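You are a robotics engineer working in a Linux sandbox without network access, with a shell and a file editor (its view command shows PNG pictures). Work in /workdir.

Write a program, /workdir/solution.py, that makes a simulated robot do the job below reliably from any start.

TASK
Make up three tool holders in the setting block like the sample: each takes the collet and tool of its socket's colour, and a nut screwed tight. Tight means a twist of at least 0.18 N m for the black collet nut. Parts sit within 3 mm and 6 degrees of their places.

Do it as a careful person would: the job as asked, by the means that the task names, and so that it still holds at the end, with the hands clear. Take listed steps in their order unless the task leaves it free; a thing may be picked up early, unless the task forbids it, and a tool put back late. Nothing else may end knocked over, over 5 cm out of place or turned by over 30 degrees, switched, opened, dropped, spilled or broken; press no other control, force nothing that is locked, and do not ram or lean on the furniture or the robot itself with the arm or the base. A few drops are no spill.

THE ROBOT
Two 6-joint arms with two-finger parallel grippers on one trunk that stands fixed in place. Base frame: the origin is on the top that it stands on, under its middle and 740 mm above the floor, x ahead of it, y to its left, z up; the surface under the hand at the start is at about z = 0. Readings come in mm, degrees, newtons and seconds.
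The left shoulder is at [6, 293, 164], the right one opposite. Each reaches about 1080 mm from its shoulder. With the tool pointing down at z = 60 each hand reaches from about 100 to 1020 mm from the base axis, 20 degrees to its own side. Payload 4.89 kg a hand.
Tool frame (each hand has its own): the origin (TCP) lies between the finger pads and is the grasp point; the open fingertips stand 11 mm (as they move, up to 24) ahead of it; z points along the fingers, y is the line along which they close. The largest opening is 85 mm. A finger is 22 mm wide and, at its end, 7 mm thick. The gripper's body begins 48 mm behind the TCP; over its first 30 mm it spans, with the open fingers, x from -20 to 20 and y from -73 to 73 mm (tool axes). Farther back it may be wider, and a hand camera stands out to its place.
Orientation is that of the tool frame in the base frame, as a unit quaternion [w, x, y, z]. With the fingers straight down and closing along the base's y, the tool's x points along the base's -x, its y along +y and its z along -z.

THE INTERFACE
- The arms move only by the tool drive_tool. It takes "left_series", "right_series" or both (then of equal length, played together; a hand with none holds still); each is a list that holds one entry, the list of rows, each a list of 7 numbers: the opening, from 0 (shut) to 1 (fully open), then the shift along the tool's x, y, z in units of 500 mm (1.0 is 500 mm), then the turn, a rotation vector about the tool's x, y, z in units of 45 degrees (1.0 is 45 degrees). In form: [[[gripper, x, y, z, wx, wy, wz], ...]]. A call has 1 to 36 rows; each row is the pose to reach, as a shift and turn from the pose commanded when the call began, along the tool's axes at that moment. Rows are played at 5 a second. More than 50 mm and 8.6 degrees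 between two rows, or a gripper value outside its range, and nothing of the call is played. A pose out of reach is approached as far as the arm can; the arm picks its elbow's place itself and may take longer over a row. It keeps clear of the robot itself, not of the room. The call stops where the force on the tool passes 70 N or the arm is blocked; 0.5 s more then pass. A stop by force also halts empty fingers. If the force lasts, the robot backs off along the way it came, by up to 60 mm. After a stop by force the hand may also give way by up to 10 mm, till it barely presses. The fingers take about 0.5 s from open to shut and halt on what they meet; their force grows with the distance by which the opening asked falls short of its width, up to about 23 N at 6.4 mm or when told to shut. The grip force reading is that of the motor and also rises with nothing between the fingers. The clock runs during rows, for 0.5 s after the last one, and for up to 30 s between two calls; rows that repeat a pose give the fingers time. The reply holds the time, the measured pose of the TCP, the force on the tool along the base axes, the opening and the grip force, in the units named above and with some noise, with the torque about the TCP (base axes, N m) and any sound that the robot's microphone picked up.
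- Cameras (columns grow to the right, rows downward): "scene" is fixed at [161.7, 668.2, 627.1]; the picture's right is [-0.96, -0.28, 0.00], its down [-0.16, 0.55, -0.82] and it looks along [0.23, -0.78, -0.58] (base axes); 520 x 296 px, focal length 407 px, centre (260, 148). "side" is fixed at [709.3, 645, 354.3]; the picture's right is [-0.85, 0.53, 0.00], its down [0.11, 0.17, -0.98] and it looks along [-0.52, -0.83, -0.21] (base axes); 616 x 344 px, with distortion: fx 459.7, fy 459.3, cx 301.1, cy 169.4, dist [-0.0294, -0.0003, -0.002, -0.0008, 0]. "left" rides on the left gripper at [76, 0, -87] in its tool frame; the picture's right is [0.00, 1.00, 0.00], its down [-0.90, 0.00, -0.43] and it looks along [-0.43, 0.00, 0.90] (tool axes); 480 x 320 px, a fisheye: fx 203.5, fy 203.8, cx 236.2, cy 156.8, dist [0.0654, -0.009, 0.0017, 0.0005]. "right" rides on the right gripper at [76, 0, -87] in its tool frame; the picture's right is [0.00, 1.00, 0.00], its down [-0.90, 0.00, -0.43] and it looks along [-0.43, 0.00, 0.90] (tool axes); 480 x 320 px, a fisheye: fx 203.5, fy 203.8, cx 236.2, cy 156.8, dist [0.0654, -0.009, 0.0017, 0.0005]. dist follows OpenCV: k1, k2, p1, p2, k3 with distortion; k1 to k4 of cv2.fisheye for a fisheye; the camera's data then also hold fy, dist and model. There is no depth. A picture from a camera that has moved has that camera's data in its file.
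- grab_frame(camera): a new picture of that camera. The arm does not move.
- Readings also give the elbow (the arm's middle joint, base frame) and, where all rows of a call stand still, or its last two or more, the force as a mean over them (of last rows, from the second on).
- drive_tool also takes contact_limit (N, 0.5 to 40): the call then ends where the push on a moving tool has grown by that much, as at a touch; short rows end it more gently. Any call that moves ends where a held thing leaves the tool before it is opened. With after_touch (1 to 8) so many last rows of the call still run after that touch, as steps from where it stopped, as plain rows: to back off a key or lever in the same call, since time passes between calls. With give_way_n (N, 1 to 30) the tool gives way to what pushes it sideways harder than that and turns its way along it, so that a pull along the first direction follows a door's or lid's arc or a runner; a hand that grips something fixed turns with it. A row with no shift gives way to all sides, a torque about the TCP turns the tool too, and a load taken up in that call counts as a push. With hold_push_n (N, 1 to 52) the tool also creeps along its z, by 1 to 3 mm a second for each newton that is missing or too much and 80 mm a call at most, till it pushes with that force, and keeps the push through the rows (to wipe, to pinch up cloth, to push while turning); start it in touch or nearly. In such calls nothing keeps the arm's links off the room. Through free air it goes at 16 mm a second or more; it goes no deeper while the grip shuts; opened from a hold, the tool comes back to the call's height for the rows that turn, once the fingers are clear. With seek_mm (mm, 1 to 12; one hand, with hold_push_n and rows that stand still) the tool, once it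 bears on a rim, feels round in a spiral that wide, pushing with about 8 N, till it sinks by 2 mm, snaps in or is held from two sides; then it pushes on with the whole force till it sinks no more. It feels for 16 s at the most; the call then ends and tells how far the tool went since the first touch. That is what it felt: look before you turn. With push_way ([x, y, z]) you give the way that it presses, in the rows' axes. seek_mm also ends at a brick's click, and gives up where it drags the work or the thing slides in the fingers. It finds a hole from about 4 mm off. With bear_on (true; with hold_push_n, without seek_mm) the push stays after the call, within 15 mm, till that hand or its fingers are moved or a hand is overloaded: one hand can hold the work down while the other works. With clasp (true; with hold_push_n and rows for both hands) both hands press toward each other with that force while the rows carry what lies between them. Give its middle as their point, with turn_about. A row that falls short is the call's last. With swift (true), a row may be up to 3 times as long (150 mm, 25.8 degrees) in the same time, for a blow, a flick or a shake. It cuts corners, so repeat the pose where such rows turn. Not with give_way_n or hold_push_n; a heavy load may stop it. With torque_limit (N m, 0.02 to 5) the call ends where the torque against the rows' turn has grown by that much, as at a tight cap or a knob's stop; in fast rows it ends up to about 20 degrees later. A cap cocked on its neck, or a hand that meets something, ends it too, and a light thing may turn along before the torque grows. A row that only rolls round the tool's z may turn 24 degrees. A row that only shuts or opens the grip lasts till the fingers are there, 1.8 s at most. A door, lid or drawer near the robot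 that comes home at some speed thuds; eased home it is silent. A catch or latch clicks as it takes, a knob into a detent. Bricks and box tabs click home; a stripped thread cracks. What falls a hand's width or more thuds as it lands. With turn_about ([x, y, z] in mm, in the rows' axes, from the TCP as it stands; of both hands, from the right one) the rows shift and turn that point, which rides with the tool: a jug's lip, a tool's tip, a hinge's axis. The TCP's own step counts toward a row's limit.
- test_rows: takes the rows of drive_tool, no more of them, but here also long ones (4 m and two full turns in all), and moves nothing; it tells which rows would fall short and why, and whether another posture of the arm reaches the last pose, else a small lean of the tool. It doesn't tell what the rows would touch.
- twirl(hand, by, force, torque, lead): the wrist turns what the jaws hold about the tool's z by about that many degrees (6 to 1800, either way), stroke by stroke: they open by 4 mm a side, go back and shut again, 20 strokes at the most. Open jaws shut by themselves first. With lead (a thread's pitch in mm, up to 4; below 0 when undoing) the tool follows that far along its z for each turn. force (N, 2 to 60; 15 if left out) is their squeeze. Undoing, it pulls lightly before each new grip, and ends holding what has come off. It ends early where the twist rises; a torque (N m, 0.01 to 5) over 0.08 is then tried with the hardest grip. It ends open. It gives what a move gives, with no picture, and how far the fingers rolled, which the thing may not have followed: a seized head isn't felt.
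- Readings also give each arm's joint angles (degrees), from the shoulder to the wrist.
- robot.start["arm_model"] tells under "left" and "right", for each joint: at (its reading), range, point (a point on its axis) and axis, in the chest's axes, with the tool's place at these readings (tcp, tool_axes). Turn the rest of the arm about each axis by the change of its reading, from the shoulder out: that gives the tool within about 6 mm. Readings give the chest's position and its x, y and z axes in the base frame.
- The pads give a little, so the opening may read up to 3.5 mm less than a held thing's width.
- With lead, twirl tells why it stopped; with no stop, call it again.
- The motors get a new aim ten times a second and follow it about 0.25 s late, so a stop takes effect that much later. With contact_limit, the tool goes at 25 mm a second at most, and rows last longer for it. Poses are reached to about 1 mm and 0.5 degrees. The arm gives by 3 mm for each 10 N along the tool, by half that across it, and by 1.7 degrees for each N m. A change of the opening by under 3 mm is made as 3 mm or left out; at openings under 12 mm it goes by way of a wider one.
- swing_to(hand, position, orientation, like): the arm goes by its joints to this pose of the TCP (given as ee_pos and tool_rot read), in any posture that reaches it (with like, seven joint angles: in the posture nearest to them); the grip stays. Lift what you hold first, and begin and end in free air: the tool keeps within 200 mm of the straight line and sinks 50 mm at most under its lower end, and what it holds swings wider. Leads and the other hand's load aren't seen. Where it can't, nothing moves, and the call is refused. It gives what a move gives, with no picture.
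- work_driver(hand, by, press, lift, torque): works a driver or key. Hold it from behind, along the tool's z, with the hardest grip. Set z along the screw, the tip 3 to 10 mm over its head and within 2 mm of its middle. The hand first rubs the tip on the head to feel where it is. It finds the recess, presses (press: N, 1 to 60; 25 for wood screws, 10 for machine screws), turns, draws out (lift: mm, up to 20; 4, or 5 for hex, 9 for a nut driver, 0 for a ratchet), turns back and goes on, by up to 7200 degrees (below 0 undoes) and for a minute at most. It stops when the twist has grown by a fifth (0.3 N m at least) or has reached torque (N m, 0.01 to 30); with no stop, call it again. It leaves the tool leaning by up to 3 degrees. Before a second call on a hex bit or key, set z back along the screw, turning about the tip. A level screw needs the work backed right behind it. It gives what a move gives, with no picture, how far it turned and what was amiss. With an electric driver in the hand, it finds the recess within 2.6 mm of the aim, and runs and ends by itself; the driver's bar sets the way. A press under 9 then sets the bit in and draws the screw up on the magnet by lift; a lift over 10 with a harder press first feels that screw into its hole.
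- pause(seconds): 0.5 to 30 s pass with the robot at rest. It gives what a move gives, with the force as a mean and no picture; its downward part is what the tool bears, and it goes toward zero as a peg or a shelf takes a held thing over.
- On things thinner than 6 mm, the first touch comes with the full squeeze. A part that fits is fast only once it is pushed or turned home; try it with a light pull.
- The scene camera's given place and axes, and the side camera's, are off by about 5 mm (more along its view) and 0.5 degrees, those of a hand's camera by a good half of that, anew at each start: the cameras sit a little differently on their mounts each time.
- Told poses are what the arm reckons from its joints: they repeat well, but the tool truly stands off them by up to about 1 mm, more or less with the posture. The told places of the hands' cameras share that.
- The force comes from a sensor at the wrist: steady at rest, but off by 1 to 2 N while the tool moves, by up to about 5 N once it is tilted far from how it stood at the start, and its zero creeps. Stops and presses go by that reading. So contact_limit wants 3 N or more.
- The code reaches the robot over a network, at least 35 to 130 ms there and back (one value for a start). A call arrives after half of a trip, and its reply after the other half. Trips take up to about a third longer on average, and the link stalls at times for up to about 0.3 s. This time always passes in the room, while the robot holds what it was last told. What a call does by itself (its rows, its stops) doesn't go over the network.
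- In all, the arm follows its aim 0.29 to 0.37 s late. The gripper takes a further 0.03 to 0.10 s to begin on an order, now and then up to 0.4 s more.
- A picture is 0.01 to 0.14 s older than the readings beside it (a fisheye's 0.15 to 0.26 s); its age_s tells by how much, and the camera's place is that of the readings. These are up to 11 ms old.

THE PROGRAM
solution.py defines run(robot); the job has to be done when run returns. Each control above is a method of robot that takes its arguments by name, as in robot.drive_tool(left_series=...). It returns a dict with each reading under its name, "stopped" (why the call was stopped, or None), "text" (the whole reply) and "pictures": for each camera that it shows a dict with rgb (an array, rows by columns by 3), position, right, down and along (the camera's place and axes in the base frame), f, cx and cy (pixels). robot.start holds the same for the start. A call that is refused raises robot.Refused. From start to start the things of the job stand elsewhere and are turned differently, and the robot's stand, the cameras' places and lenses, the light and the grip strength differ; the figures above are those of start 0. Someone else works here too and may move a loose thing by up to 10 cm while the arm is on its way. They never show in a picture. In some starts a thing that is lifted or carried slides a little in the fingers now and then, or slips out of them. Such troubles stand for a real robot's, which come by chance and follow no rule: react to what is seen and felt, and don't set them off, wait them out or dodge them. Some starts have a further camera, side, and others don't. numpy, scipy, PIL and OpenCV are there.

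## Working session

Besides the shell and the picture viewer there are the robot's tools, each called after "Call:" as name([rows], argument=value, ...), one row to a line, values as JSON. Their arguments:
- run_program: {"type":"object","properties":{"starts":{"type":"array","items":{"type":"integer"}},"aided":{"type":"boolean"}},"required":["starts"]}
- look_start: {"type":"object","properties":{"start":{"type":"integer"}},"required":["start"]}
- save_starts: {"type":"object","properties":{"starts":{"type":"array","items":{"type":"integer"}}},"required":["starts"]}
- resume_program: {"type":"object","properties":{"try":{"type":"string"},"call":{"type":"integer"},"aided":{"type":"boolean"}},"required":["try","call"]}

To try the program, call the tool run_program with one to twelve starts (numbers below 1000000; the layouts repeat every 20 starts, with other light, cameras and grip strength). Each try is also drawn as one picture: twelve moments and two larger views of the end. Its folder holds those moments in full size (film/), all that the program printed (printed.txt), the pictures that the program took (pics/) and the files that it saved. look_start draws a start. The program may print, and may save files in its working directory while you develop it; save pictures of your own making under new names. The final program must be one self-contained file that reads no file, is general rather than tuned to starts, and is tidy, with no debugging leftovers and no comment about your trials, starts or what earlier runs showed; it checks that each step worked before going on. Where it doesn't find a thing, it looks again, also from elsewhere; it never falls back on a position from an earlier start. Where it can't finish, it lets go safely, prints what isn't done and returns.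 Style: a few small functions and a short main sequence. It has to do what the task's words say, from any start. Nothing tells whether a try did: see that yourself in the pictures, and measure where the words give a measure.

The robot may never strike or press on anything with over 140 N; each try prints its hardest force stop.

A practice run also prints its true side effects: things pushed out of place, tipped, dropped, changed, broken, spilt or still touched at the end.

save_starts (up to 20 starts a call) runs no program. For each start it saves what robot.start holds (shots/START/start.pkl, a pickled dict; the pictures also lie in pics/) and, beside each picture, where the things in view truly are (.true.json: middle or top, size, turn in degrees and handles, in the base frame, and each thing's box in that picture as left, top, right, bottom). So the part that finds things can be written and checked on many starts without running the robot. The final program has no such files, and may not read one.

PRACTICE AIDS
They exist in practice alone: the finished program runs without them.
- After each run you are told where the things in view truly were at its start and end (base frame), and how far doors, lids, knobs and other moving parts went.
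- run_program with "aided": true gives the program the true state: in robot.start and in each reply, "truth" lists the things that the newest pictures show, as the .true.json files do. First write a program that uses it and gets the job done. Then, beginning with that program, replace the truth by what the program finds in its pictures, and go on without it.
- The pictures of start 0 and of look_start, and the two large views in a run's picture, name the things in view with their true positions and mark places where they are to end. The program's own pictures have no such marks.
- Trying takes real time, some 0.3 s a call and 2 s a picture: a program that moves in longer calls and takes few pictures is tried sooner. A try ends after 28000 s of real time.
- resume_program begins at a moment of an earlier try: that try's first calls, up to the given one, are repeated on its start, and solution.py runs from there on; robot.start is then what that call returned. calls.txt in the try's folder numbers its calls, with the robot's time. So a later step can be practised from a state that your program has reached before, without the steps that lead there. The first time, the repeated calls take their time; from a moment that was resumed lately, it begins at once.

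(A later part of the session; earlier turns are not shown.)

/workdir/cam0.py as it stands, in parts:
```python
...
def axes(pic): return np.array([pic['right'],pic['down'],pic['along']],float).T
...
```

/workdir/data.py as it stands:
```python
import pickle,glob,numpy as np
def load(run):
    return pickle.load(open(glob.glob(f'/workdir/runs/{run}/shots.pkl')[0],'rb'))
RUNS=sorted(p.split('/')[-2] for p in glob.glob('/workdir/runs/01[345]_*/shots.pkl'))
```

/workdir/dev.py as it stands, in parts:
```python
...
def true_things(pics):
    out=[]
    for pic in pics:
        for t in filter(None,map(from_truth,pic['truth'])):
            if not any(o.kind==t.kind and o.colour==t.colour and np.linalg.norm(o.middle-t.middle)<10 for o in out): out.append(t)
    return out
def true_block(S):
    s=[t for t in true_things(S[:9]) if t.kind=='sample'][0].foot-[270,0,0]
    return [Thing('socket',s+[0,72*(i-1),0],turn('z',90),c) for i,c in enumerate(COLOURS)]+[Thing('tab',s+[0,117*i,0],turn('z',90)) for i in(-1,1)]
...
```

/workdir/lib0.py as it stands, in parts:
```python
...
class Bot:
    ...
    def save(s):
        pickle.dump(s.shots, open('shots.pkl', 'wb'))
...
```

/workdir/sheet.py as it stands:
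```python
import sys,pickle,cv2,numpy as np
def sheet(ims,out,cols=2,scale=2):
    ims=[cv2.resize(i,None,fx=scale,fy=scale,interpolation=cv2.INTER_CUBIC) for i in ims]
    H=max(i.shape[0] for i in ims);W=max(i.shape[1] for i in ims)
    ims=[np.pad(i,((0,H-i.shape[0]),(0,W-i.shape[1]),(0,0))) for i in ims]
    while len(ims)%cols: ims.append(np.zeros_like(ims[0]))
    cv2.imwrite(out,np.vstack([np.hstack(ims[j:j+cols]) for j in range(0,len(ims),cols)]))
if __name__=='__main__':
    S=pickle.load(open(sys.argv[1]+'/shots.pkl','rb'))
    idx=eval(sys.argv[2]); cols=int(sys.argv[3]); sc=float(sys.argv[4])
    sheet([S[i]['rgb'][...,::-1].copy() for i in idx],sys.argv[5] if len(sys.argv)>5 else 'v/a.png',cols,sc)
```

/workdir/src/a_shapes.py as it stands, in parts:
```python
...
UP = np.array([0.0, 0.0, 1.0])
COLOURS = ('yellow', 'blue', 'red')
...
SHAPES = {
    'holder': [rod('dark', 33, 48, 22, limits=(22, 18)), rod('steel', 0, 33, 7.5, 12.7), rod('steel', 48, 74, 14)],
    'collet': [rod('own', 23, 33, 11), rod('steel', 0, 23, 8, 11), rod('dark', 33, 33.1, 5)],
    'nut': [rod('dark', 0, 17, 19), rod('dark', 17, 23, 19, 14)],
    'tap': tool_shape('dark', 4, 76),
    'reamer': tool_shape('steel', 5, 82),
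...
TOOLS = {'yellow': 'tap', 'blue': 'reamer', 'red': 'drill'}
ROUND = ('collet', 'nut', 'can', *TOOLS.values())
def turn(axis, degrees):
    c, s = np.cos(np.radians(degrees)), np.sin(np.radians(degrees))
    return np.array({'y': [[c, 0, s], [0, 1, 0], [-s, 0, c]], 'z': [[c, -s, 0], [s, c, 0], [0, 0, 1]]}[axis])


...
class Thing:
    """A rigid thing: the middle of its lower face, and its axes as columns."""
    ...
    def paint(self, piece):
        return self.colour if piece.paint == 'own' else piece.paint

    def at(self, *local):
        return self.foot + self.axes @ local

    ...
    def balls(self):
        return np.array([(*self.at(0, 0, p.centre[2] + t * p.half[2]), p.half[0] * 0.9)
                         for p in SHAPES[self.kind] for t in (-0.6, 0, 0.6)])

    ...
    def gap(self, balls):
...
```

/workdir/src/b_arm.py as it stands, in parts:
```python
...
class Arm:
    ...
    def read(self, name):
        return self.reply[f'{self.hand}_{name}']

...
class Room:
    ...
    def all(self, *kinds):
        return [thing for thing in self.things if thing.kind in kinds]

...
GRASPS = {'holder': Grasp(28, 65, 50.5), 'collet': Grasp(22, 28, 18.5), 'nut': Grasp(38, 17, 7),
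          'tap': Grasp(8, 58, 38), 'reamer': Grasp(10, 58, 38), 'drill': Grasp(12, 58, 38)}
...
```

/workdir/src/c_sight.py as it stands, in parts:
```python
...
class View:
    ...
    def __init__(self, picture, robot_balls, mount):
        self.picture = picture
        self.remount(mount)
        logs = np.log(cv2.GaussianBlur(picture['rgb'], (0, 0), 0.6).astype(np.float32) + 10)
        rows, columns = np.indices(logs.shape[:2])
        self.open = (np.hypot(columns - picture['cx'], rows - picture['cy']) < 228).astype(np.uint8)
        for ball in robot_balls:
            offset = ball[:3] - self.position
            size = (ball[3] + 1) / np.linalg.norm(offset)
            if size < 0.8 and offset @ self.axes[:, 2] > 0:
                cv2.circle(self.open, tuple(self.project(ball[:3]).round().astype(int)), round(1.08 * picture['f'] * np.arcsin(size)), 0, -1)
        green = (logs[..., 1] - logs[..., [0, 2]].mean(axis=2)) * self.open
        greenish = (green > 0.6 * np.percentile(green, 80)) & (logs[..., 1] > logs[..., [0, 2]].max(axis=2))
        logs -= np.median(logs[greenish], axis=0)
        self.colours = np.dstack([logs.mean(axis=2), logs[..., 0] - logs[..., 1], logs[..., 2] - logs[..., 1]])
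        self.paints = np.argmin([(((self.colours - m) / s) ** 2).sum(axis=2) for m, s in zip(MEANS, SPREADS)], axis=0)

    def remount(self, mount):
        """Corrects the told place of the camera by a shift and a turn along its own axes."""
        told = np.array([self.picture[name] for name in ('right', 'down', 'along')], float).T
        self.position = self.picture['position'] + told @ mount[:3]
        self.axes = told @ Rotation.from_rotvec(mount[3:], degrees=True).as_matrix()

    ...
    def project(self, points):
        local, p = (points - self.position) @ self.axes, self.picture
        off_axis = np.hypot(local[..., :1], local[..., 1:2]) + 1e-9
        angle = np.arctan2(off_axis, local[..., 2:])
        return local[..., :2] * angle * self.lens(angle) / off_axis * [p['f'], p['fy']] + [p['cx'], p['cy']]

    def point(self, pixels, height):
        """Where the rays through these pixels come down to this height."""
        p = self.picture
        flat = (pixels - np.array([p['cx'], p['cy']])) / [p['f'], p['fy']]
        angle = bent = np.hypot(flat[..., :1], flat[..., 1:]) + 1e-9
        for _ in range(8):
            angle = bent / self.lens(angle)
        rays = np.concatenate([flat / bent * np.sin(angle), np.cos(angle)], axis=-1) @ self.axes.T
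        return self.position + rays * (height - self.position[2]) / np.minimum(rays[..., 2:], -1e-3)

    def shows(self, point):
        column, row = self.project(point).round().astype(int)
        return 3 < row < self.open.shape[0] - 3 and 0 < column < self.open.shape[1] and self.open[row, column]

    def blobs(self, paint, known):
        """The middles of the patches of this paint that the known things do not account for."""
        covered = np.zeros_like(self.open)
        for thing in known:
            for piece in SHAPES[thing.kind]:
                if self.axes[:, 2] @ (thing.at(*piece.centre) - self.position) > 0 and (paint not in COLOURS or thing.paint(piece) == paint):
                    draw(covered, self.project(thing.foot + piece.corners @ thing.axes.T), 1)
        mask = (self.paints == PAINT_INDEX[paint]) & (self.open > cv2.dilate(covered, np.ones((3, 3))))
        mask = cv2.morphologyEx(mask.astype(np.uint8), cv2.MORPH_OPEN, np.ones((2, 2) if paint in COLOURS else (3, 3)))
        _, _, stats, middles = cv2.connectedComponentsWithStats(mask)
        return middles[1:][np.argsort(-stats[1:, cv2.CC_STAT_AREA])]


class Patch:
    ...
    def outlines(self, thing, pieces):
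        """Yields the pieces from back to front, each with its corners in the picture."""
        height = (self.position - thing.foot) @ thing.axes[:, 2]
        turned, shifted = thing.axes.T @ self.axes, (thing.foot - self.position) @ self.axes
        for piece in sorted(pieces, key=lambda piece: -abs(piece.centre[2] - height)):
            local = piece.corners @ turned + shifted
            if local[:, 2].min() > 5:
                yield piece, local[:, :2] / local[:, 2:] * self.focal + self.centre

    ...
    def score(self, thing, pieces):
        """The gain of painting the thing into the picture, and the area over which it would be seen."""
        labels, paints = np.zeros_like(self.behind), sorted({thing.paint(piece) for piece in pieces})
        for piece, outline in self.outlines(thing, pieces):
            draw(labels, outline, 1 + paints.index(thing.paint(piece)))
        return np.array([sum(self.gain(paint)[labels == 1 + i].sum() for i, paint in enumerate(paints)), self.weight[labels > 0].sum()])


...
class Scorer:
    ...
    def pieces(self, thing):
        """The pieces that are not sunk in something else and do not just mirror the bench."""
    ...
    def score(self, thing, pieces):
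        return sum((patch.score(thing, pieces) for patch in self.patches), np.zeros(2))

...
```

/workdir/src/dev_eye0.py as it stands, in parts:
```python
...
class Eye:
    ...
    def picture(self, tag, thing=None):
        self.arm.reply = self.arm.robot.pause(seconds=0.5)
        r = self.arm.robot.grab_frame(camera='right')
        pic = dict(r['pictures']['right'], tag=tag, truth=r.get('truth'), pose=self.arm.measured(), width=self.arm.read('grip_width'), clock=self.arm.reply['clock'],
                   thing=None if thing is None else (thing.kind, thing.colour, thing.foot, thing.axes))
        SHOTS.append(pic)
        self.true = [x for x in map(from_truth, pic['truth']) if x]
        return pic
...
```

View /workdir/v/a.png

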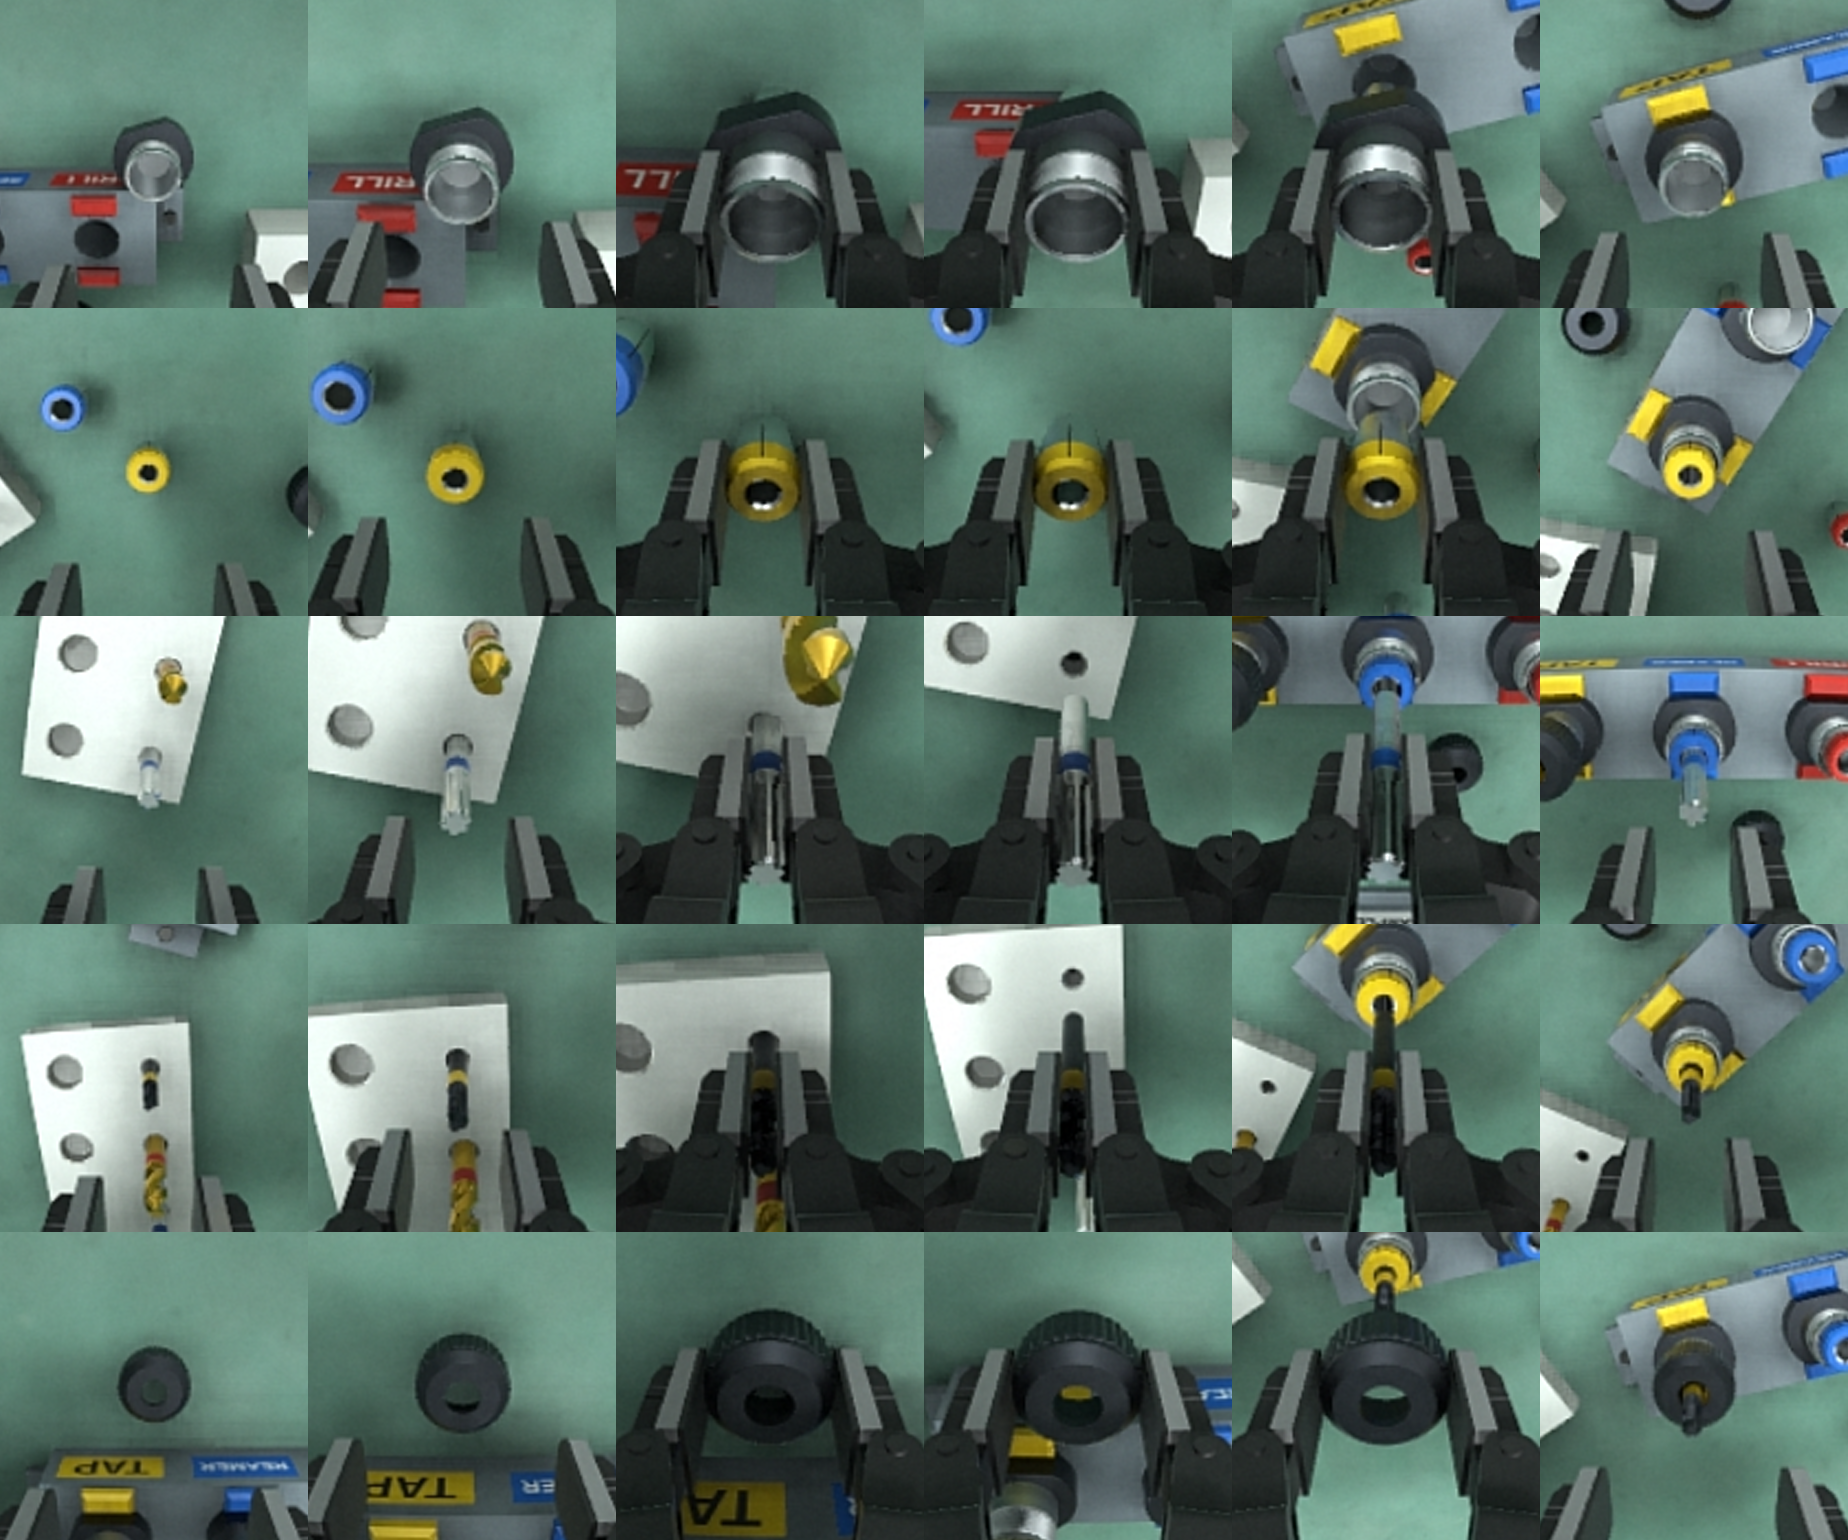

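```bash
cd /workdir; cat > src/d_find.py <<'E'


# ---------------------------------------------------------------- finding things

LYING = {'holder': 68, 'collet': 83, 'nut': 90, 'tap': 90, 'reamer': 90, 'drill': 90}


def rests(kind, colour):
    """The ways in which a thing can rest on the bench: a list of standing ones and a list of lying ones."""
    standing = [turn('z', yaw) for yaw in range(0, 1 if kind in ROUND else 360, 20)]
    lying = [turn('z', yaw) @ turn('y', LYING[kind]) for yaw in range(0, 360, 20) if kind in LYING]
    corners = np.vstack([piece.corners for piece in SHAPES[kind]])
    return [[Thing(kind, -(corners @ axes[2]).min() * UP, axes, colour) for axes in group] for group in (standing, lying) if group]


def mark(thing):
    return thing.at(*SHAPES[thing.kind][0].centre)


def overlap(a, b):
    return min(a.gap(b.balls()), b.gap(a.balls())) < -6


def sightings(views, known, bench, kind, colour):
    """Fits the thing to each unexplained patch of its paint."""
    fits, tried = [], []
    for view, group in itertools.product(views, rests(kind, colour)):
        for pixel in view.blobs(group[0].paint(SHAPES[kind][0]), known)[:8]:
            point = view.point(pixel, mark(group[0])[2])
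            if np.any(point[:2] < bench[0]) or np.any(point[:2] > bench[1]) or any(np.linalg.norm(point - p) < 5 for p in tried):
                continue
            tried.append(point)
            guesses = [replace(rest, foot=rest.foot + point - mark(rest)) for rest in group]
            seeing = sorted((v for v in views if v.shows(point)), key=lambda v: np.linalg.norm(v.position - point))[:4]
            scorer = Scorer(seeing, guesses[0], known, 30)
            scores = [scorer.score(guess, scorer.pieces(guess)) for guess in guesses]
            best = int(np.argmax([gain for gain, _ in scores]))
            fits.append((Fit(guesses[best], scores[best][0], scores[best][0] / (scores[best][1] + 10)), scorer))
    return fits
E
cat > q3.py <<'E'
exec(open('dev.py').read())
S=load(RUNS[int(sys.argv[1])])
V=[view(p) for p in S[:9]]
T=true_things(S[:9])+true_block(S)
s=[t for t in T if t.kind=='sample'][0].foot
bench=np.array([[s[0]-630, s[1]-650], [s[0]+250, s[1]+650]])
for kind,colour,known in [('socket',c,[]) for c in COLOURS]+[(k,None,true_block(S)) for k in('rack','stand','sample','can')]+[(k,c,[t for t in T if t.kind not in GRASPS]) for k,c in [('holder',None),('nut',None)]+[(k,c) for c in COLOURS for k in('collet',TOOLS[c])]]:
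    t0=time.time(); F=sightings(V,known,bench,kind,colour)
    print(kind,colour,len(F),'%.1fs'%(time.time()-t0))
    F.sort(key=lambda f:-f[0].gain)
    out=[]
    for f,sc in F[:10]:
        n=min(T,key=lambda t:np.linalg.norm(t.middle-f.thing.middle))
        out.append('%.0f/%.2f%s %s %.0f'%(f.gain,f.match,'L'*int(f.thing.lean>20),n.kind[:3],np.linalg.norm(n.middle-f.thing.middle)))
    print('    ',' | '.join(out))
E
python q3.py 3
```

```text
socket yellow 27 1.3s
     6136/0.58 soc 7 | 6073/0.57 soc 7 | 5673/0.54 soc 6 | 5325/0.51 soc 13 | 2163/0.20 soc 18 | 1778/0.35 sta 17 | 1754/0.34 sta 28 | 1723/0.30 tap 27 | 1701/0.35 sta 14 | 1684/0.29 tap 28
socket blue 20 0.9s
     6169/0.62 soc 1 | 6149/0.61 soc 2 | 5222/0.53 soc 10 | 5120/0.51 soc 9 | 1100/0.23 sta 30 | 882/0.19 rea 33 | 75/0.16 rea 569 | -37/-0.05 can 163 | -100/-0.11 rea 552 | -212/-0.15 rac 391
socket red 27 1.2s
     5462/0.60 soc 1 | 5343/0.59 soc 2 | 4593/0.51 soc 8 | 4536/0.51 soc 7 | 2121/0.20 soc 20 | 1830/0.17 soc 24 | 1694/0.32 sta 27 | 1660/0.33 sta 21 | 1642/0.32 sta 32 | 1525/0.30 sta 17
rack None 34 0.9s
     7895/0.56 rac 2 | 7630/0.54 rac 5 | 7558/0.54 rac 9 | 7430/0.53 rac 14 | 3668/0.30 sta 10 | 3306/0.28 sta 19 | 3232/0.28 sta 19 | 3152/0.27 sta 17 | 2934/0.26 rea 28 | 2382/0.17 rac 53
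stand None 32 0.8s
     7756/0.65 sta 3 | 6731/0.58 sta 10 | 6473/0.56 sta 11 | 5604/0.42 rac 10 | 5464/0.42 rac 28 | 5086/0.37 rac 12 | 3007/0.28 rea 37 | 2132/0.16 tap 34 | 1558/0.11 rac 48 | 1289/0.11 sta 38
sample None 18 0.9s
     1961/0.20 sam 23 | 777/0.08 sam 29 | 303/0.03 sam 39 | -31/-0.00 sam 32 | -393/-0.03 sam 35 | -440/-0.05 sam 44 | -1007/-0.10 sam 51 | -1479/-0.13 sam 41 | -1582/-0.16 sam 51 | -1610/-0.17 sam 49
can None 31 0.9s
     417/0.35 can 6 | -309/-0.08 can 36 | -877/-0.20 can 54 | -2568/-0.60 nut 101 | -3628/-0.58 can 128 | -3653/-0.30 tap 56 | -3890/-0.31 tap 55 | -4718/-0.32 sam 44 | -4786/-0.33 sam 45 | -4830/-0.36 sam 53
holder None 88 3.2s
     959/0.30 hol 7 | 764/0.24 hol 6 | 412/0.23 hol 2 | 405/0.13 hol 8 | 384/0.12 hol 8 | 315/0.20 hol 10 | 251/0.13 hol 4 | 207/0.11 hol 7 | 168/0.05 hol 10 | 111/0.35 sam 242
nut None 74 1.5s
     589/0.34L hol 19 | 488/0.33L nut 10 | 465/0.24 hol 27 | 457/0.26L hol 19 | 456/0.28 nut 3 | 406/0.28L nut 10 | 387/0.30L nut 10 | 322/0.24 nut 1 | 322/0.28L nut 8 | 282/0.24L nut 9
collet yellow 33 1.3s
     168/0.29 col 4 | -4/-0.01 col 11 | -23/-0.05 col 12 | -51/-0.06L col 16 | -70/-0.09L col 9 | -98/-0.12L col 8 | -103/-0.19L rea 40 | -105/-0.17L sta 36 | -108/-0.13L col 8 | -112/-0.27 dri 31
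tap yellow 38 2.0s
     4/0.01L col 23 | 2/0.01L col 29 | 0/0.00L rea 43 | 0/0.00L sta 30 | 0/0.00L sta 23 | 0/0.00L rea 45 | 0/0.00L tap 40 | 0/0.00L sta 33 | 0/0.00L sta 23 | 0/0.00L sta 28
collet blue 27 0.8s
     228/0.32 col 4 | 24/0.17L rea 570 | 18/0.20 rea 548 | 17/0.02 col 8 | 15/0.21L can 214 | -3/-0.06 can 174 | -62/-0.56L rea 40 | -102/-0.23 hol 22 | -141/-0.27L soc 25 | -147/-0.61L rea 44
reamer blue 33 2.2s
     47/0.29L rea 578 | 13/0.23L can 224 | 8/0.04 rac 384 | 0/0.00L soc 32 | -3/-0.03 rea 561 | -15/-0.17 can 144 | -23/-0.16 rea 533 | -28/-0.07 rea 5 | -44/-0.13 can 288 | -62/-0.17L soc 37
collet red 46 2.0s
     226/0.27 col 3 | 124/0.15L col 11 | 120/0.14L col 9 | 92/0.14L col 15 | 23/0.08L can 82 | 15/0.06L can 79 | 6/0.02L can 82 | 4/0.02 can 78 | 1/0.02 can 186 | -8/-0.05 can 77
drill red 52 2.7s
     29/0.05 dri 5 | 0/0.00L can 84 | 0/0.00L sta 39 | 0/0.00L sta 33 | 0/0.00L can 84 | 0/0.00L sta 32 | 0/0.00L sta 39 | 0/0.00L can 84 | 0/0.00L soc 30 | 0/0.00L rea 41
```

```bash
cd /workdir; cat > q4.py <<'E'
exec(open('dev.py').read())
def keypts(b,g):
    return np.array([[np.r_[b[:2],0]+turn('z',b[2])@[(i-1)*g[0],s*g[1],g[2]] for s in(-1,1)] for i in range(3)])
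D=[]
for run in RUNS:
    S=load(run); V=[view(p) for p in S[:9]]; B=true_block(S); b0=np.r_[B[1].foot[:2],90]
    P=keypts(b0,[72,24.75,44]); obs=[]
    for vi,v in enumerate(V):
        for i,c in enumerate(COLOURS):
            bl=v.blobs(c,[])[:10]
            for j in range(2):
                if len(bl) and all(v.shows(P[i,j]+[0,d,0]) for d in (-16,0,16)):
                    d=np.linalg.norm(bl-v.project(P[i,j]),axis=1)
                    if d.min()<7: obs.append((vi,i,j,bl[d.argmin()]))
    def res(x,g=None):
        for v in V: v.remount(x[:6])
        Q=keypts(b0+x[6:9],x[9:12]+[72,24.75,44] if len(x)>9 else [72,24.75,44])
        return np.r_[np.concatenate([(V[vi].project(Q[i,j])-px)/0.2 for vi,i,j,px in obs]),x[:3]/3,x[3:6]/0.3]
    r=least_squares(res,np.zeros(9),loss='soft_l1'); r=least_squares(res,r.x,loss='cauchy')
    r2=least_squares(res,np.r_[r.x,0,0,0],loss='cauchy')
    print(run[4:],len(obs),'mount',r.x[:6].round(2),'blk',r.x[6:].round(2),'med %.2f p90 %.2f'%tuple(np.percentile(np.abs(r.fun[:-6])*.2,[50,90])),'|',r2.x[6:].round(2))
    D.append(r.x)
np.save('mounts.npy',D)
E
python q4.py
```

```text
start5 50 mount [ 0.94  2.4   0.96  0.42 -0.25 -0.39] blk [ 0.94  0.68 -0.01] med 0.13 p90 0.88 | [ 1.07  0.69 -0.07  0.1  -0.23  0.19]
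start101 36 mount [ 2.17  2.45  1.83 -0.   -0.2  -0.17] blk [-0.8   0.11 -0.  ] med 0.12 p90 0.34 | [-0.76 -0.03 -0.01  0.1  -0.12  0.68]
start102 51 mount [-2.69 -2.97 -0.61  0.27 -0.21  0.32] blk [ 0.79 -0.31 -0.01] med 0.12 p90 0.65 | [ 0.82 -0.47  0.03 -0.11 -0.14  0.62]
start103 51 mount [-0.49 -1.57  0.06 -0.05 -0.35  0.25] blk [-0.57  1.09  0.02] med 0.14 p90 1.03 | [-0.43  0.89  0.01 -0.04 -0.13  0.78]
start104 43 mount [ 0.16 -1.13 -4.27  0.29 -0.2  -0.15] blk [0.28 1.16 0.11] med 0.12 p90 0.44 | [0.3  1.17 0.1  0.19 0.03 0.1 ]
start121 36 mount [ 0.93  1.39 -6.2   0.11 -0.03  0.08] blk [-0.   -0.38 -0.14] med 0.08 p90 0.26 | [-0.01 -0.47 -0.12  0.03 -0.16  0.4 ]
start126 46 mount [ 1.56 -0.34 -8.74  0.13 -0.03 -0.14] blk [-1.45  1.33  0.09] med 0.12 p90 0.64 | [-1.34  1.1   0.11 -0.01 -0.08  1.03]
start127 51 mount [ 1.47 -0.39 -0.65  0.47 -0.34 -0.07] blk [-1.5   0.91  0.05] med 0.14 p90 0.56 | [-1.41  0.9   0.05  0.1  -0.1   0.2 ]
start129 47 mount [-0.57  2.34  0.52  0.32 -0.19  0.27] blk [0.71 0.81 0.07] med 0.11 p90 0.66 | [0.72 0.76 0.08 0.1  0.04 0.23]
start130 51 mount [ 1.41  1.79 -2.45  0.34 -0.14 -0.07] blk [1.88 1.78 0.17] med 0.14 p90 0.58 | [ 1.85  1.87  0.18  0.28 -0.   -0.4 ]
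start131 48 mount [ 0.81  1.24  3.44  0.26 -0.13 -0.03] blk [1.35 1.24 0.09] med 0.13 p90 1.14 | [ 1.39  1.4   0.06  0.19 -0.11 -0.46]
start132 51 mount [-2.19  3.54  0.16  0.3  -0.08  0.03] blk [-1.25 -0.34  0.07] med 0.14 p90 0.90 | [-1.21 -0.4   0.07 -0.08 -0.01  0.49]
start133 51 mount [ 2.51  2.15 -1.59  0.26 -0.04 -0.19] blk [ 0.63 -1.   -0.08] med 0.15 p90 0.73 | [ 0.66 -1.06 -0.07 -0.06 -0.02  0.25]
start134 42 mount [-2.79  0.61  0.98  0.   -0.25  0.18] blk [ 0.25 -0.67  0.01] med 0.15 p90 0.56 | [ 0.13 -0.55 -0.04  0.02 -0.19 -0.51]
start135 44 mount [-1.05  3.6  -0.99  0.16 -0.23 -0.37] blk [-0.23  1.42  0.02] med 0.14 p90 0.46 | [-0.17  1.21  0.04 -0.05 -0.14  0.94]
start137 50 mount [-2.59 -1.65 -1.66  0.23 -0.19  0.08] blk [-1.34  0.27  0.01] med 0.17 p90 0.50 | [-1.32  0.16  0.03  0.06 -0.16  0.43]
start138 49 mount [ 1.54 -0.09  0.86  0.22 -0.23 -0.23] blk [ 0.29 -0.99  0.09] med 0.15 p90 0.51 | [ 0.36 -1.13  0.05  0.02 -0.26  0.56]
```

```bash
cd /workdir; python - <<'E'
import re
s=open('src/c_sight.py').read()
s=s.replace("""        mask = cv2.morphologyEx(mask.astype(np.uint8), cv2.MORPH_OPEN, np.ones((2, 2) if paint in COLOURS else (3, 3)))
        _, _, stats, middles = cv2.connectedComponentsWithStats(mask)
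""","""        _, _, stats, middles = cv2.connectedComponentsWithStats(cv2.medianBlur(mask.astype(np.uint8), 3 if paint in COLOURS else 5))
""")
s=s.replace("""* [p['f'], p['fy']] + [p['cx'], p['cy']]""","""* self.focal + self.centre""")
s=s.replace("""        local, p = (points - self.position) @ self.axes, self.picture
""","""        local = (points - self.position) @ self.axes
""")
s=s.replace("""        p = self.picture
        flat = (pixels - np.array([p['cx'], p['cy']])) / [p['f'], p['fy']]
""","""        flat = (pixels - self.centre) / self.focal
""")
s=s.replace("""        self.picture = picture
""","""        self.picture = picture
        self.focal, self.centre = np.array([picture['f'], picture['fy']]), np.array([picture['cx'], picture['cy']]) - 0.5
""")
open('src/c_sight.py','w').write(s)
E
cat >> q4.py <<'E'
print(np.mean(D,axis=0).round(2),np.std(D,axis=0).round(2))
E
python q4.py
```

```text
start5 50 mount [ 1.09  2.4   0.86  0.28 -0.14 -0.37] blk [ 0.92  0.72 -0.02] med 0.15 p90 0.83 | [ 1.04  0.71 -0.08  0.11 -0.24  0.16]
start101 36 mount [ 2.22  2.44  1.78 -0.15 -0.07 -0.12] blk [-0.79  0.14 -0.03] med 0.11 p90 0.31 | [-0.75  0.01 -0.03  0.1  -0.11  0.63]
start102 50 mount [-2.48 -3.04 -0.71  0.11 -0.12  0.33] blk [ 0.75 -0.34  0.01] med 0.13 p90 0.56 | [ 0.82 -0.49  0.03 -0.11 -0.13  0.64]
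start103 51 mount [-0.34 -1.53 -0.06 -0.19 -0.24  0.27] blk [-0.62  1.05  0.05] med 0.13 p90 0.98 | [-0.48  0.92  0.01 -0.03 -0.12  0.55]
start104 43 mount [ 0.25 -1.12 -4.4   0.15 -0.07 -0.14] blk [0.27 1.15 0.12] med 0.15 p90 0.45 | [0.32 1.14 0.09 0.22 0.02 0.25]
start121 36 mount [ 1.04  1.51 -6.31 -0.01  0.09  0.12] blk [-0.04 -0.37 -0.16] med 0.08 p90 0.30 | [-0.03 -0.44 -0.16  0.06 -0.17  0.31]
start126 46 mount [ 1.65 -0.2  -8.72  0.01  0.09 -0.12] blk [-1.46  1.34  0.08] med 0.13 p90 0.62 | [-1.33  1.1   0.07  0.03 -0.1   1.05]
start127 51 mount [ 1.56 -0.24 -0.71  0.35 -0.22 -0.06] blk [-1.53  0.88  0.06] med 0.12 p90 0.55 | [-1.45  0.91  0.06  0.1  -0.12  0.1 ]
start129 47 mount [-0.47  2.58  0.45  0.22 -0.07  0.3 ] blk [0.67 0.84 0.05] med 0.14 p90 0.74 | [0.65 0.82 0.08 0.08 0.05 0.06]
start130 50 mount [ 1.49  1.95 -2.48  0.23 -0.01 -0.06] blk [1.87 1.76 0.16] med 0.15 p90 0.59 | [ 1.82  1.88  0.18  0.31 -0.01 -0.45]
start131 48 mount [ 0.97  1.31  3.35  0.13 -0.02 -0.03] blk [1.35 1.25 0.07] med 0.12 p90 1.15 | [ 1.39  1.39  0.05  0.2  -0.11 -0.43]
start132 51 mount [-2.    3.49  0.13  0.15  0.02  0.05] blk [-1.3  -0.32  0.06] med 0.16 p90 0.77 | [-1.24 -0.36  0.05 -0.08 -0.05  0.35]
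start133 50 mount [ 2.65  2.21 -1.59  0.13  0.07 -0.18] blk [ 0.61 -1.   -0.06] med 0.14 p90 0.60 | [ 0.63 -1.04 -0.06 -0.05 -0.03  0.19]
start134 43 mount [-2.76  0.96  0.99 -0.07 -0.11  0.18] blk [ 0.24 -0.67 -0.03] med 0.14 p90 0.56 | [ 0.15 -0.55 -0.07  0.01 -0.16 -0.52]
start135 45 mount [-0.89  3.77 -1.06  0.04 -0.12 -0.35] blk [-0.24  1.41 -0.  ] med 0.13 p90 0.52 | [-0.18  1.24  0.01 -0.03 -0.15  0.84]
start137 49 mount [-2.4  -1.62 -1.78  0.09 -0.09  0.09] blk [-1.37  0.25  0.03] med 0.15 p90 0.51 | [-1.34  0.15  0.02  0.04 -0.16  0.36]
start138 49 mount [ 1.59  0.11  0.83  0.11 -0.1  -0.2 ] blk [ 0.28 -0.99  0.06] med 0.15 p90 0.53 | [ 0.34 -1.09  0.01  0.02 -0.27  0.42]
[ 0.19  0.88 -1.14  0.09 -0.07 -0.02 -0.02  0.42  0.03] [1.7  1.89 2.91 0.14 0.09 0.2  1.   0.87 0.07]
```

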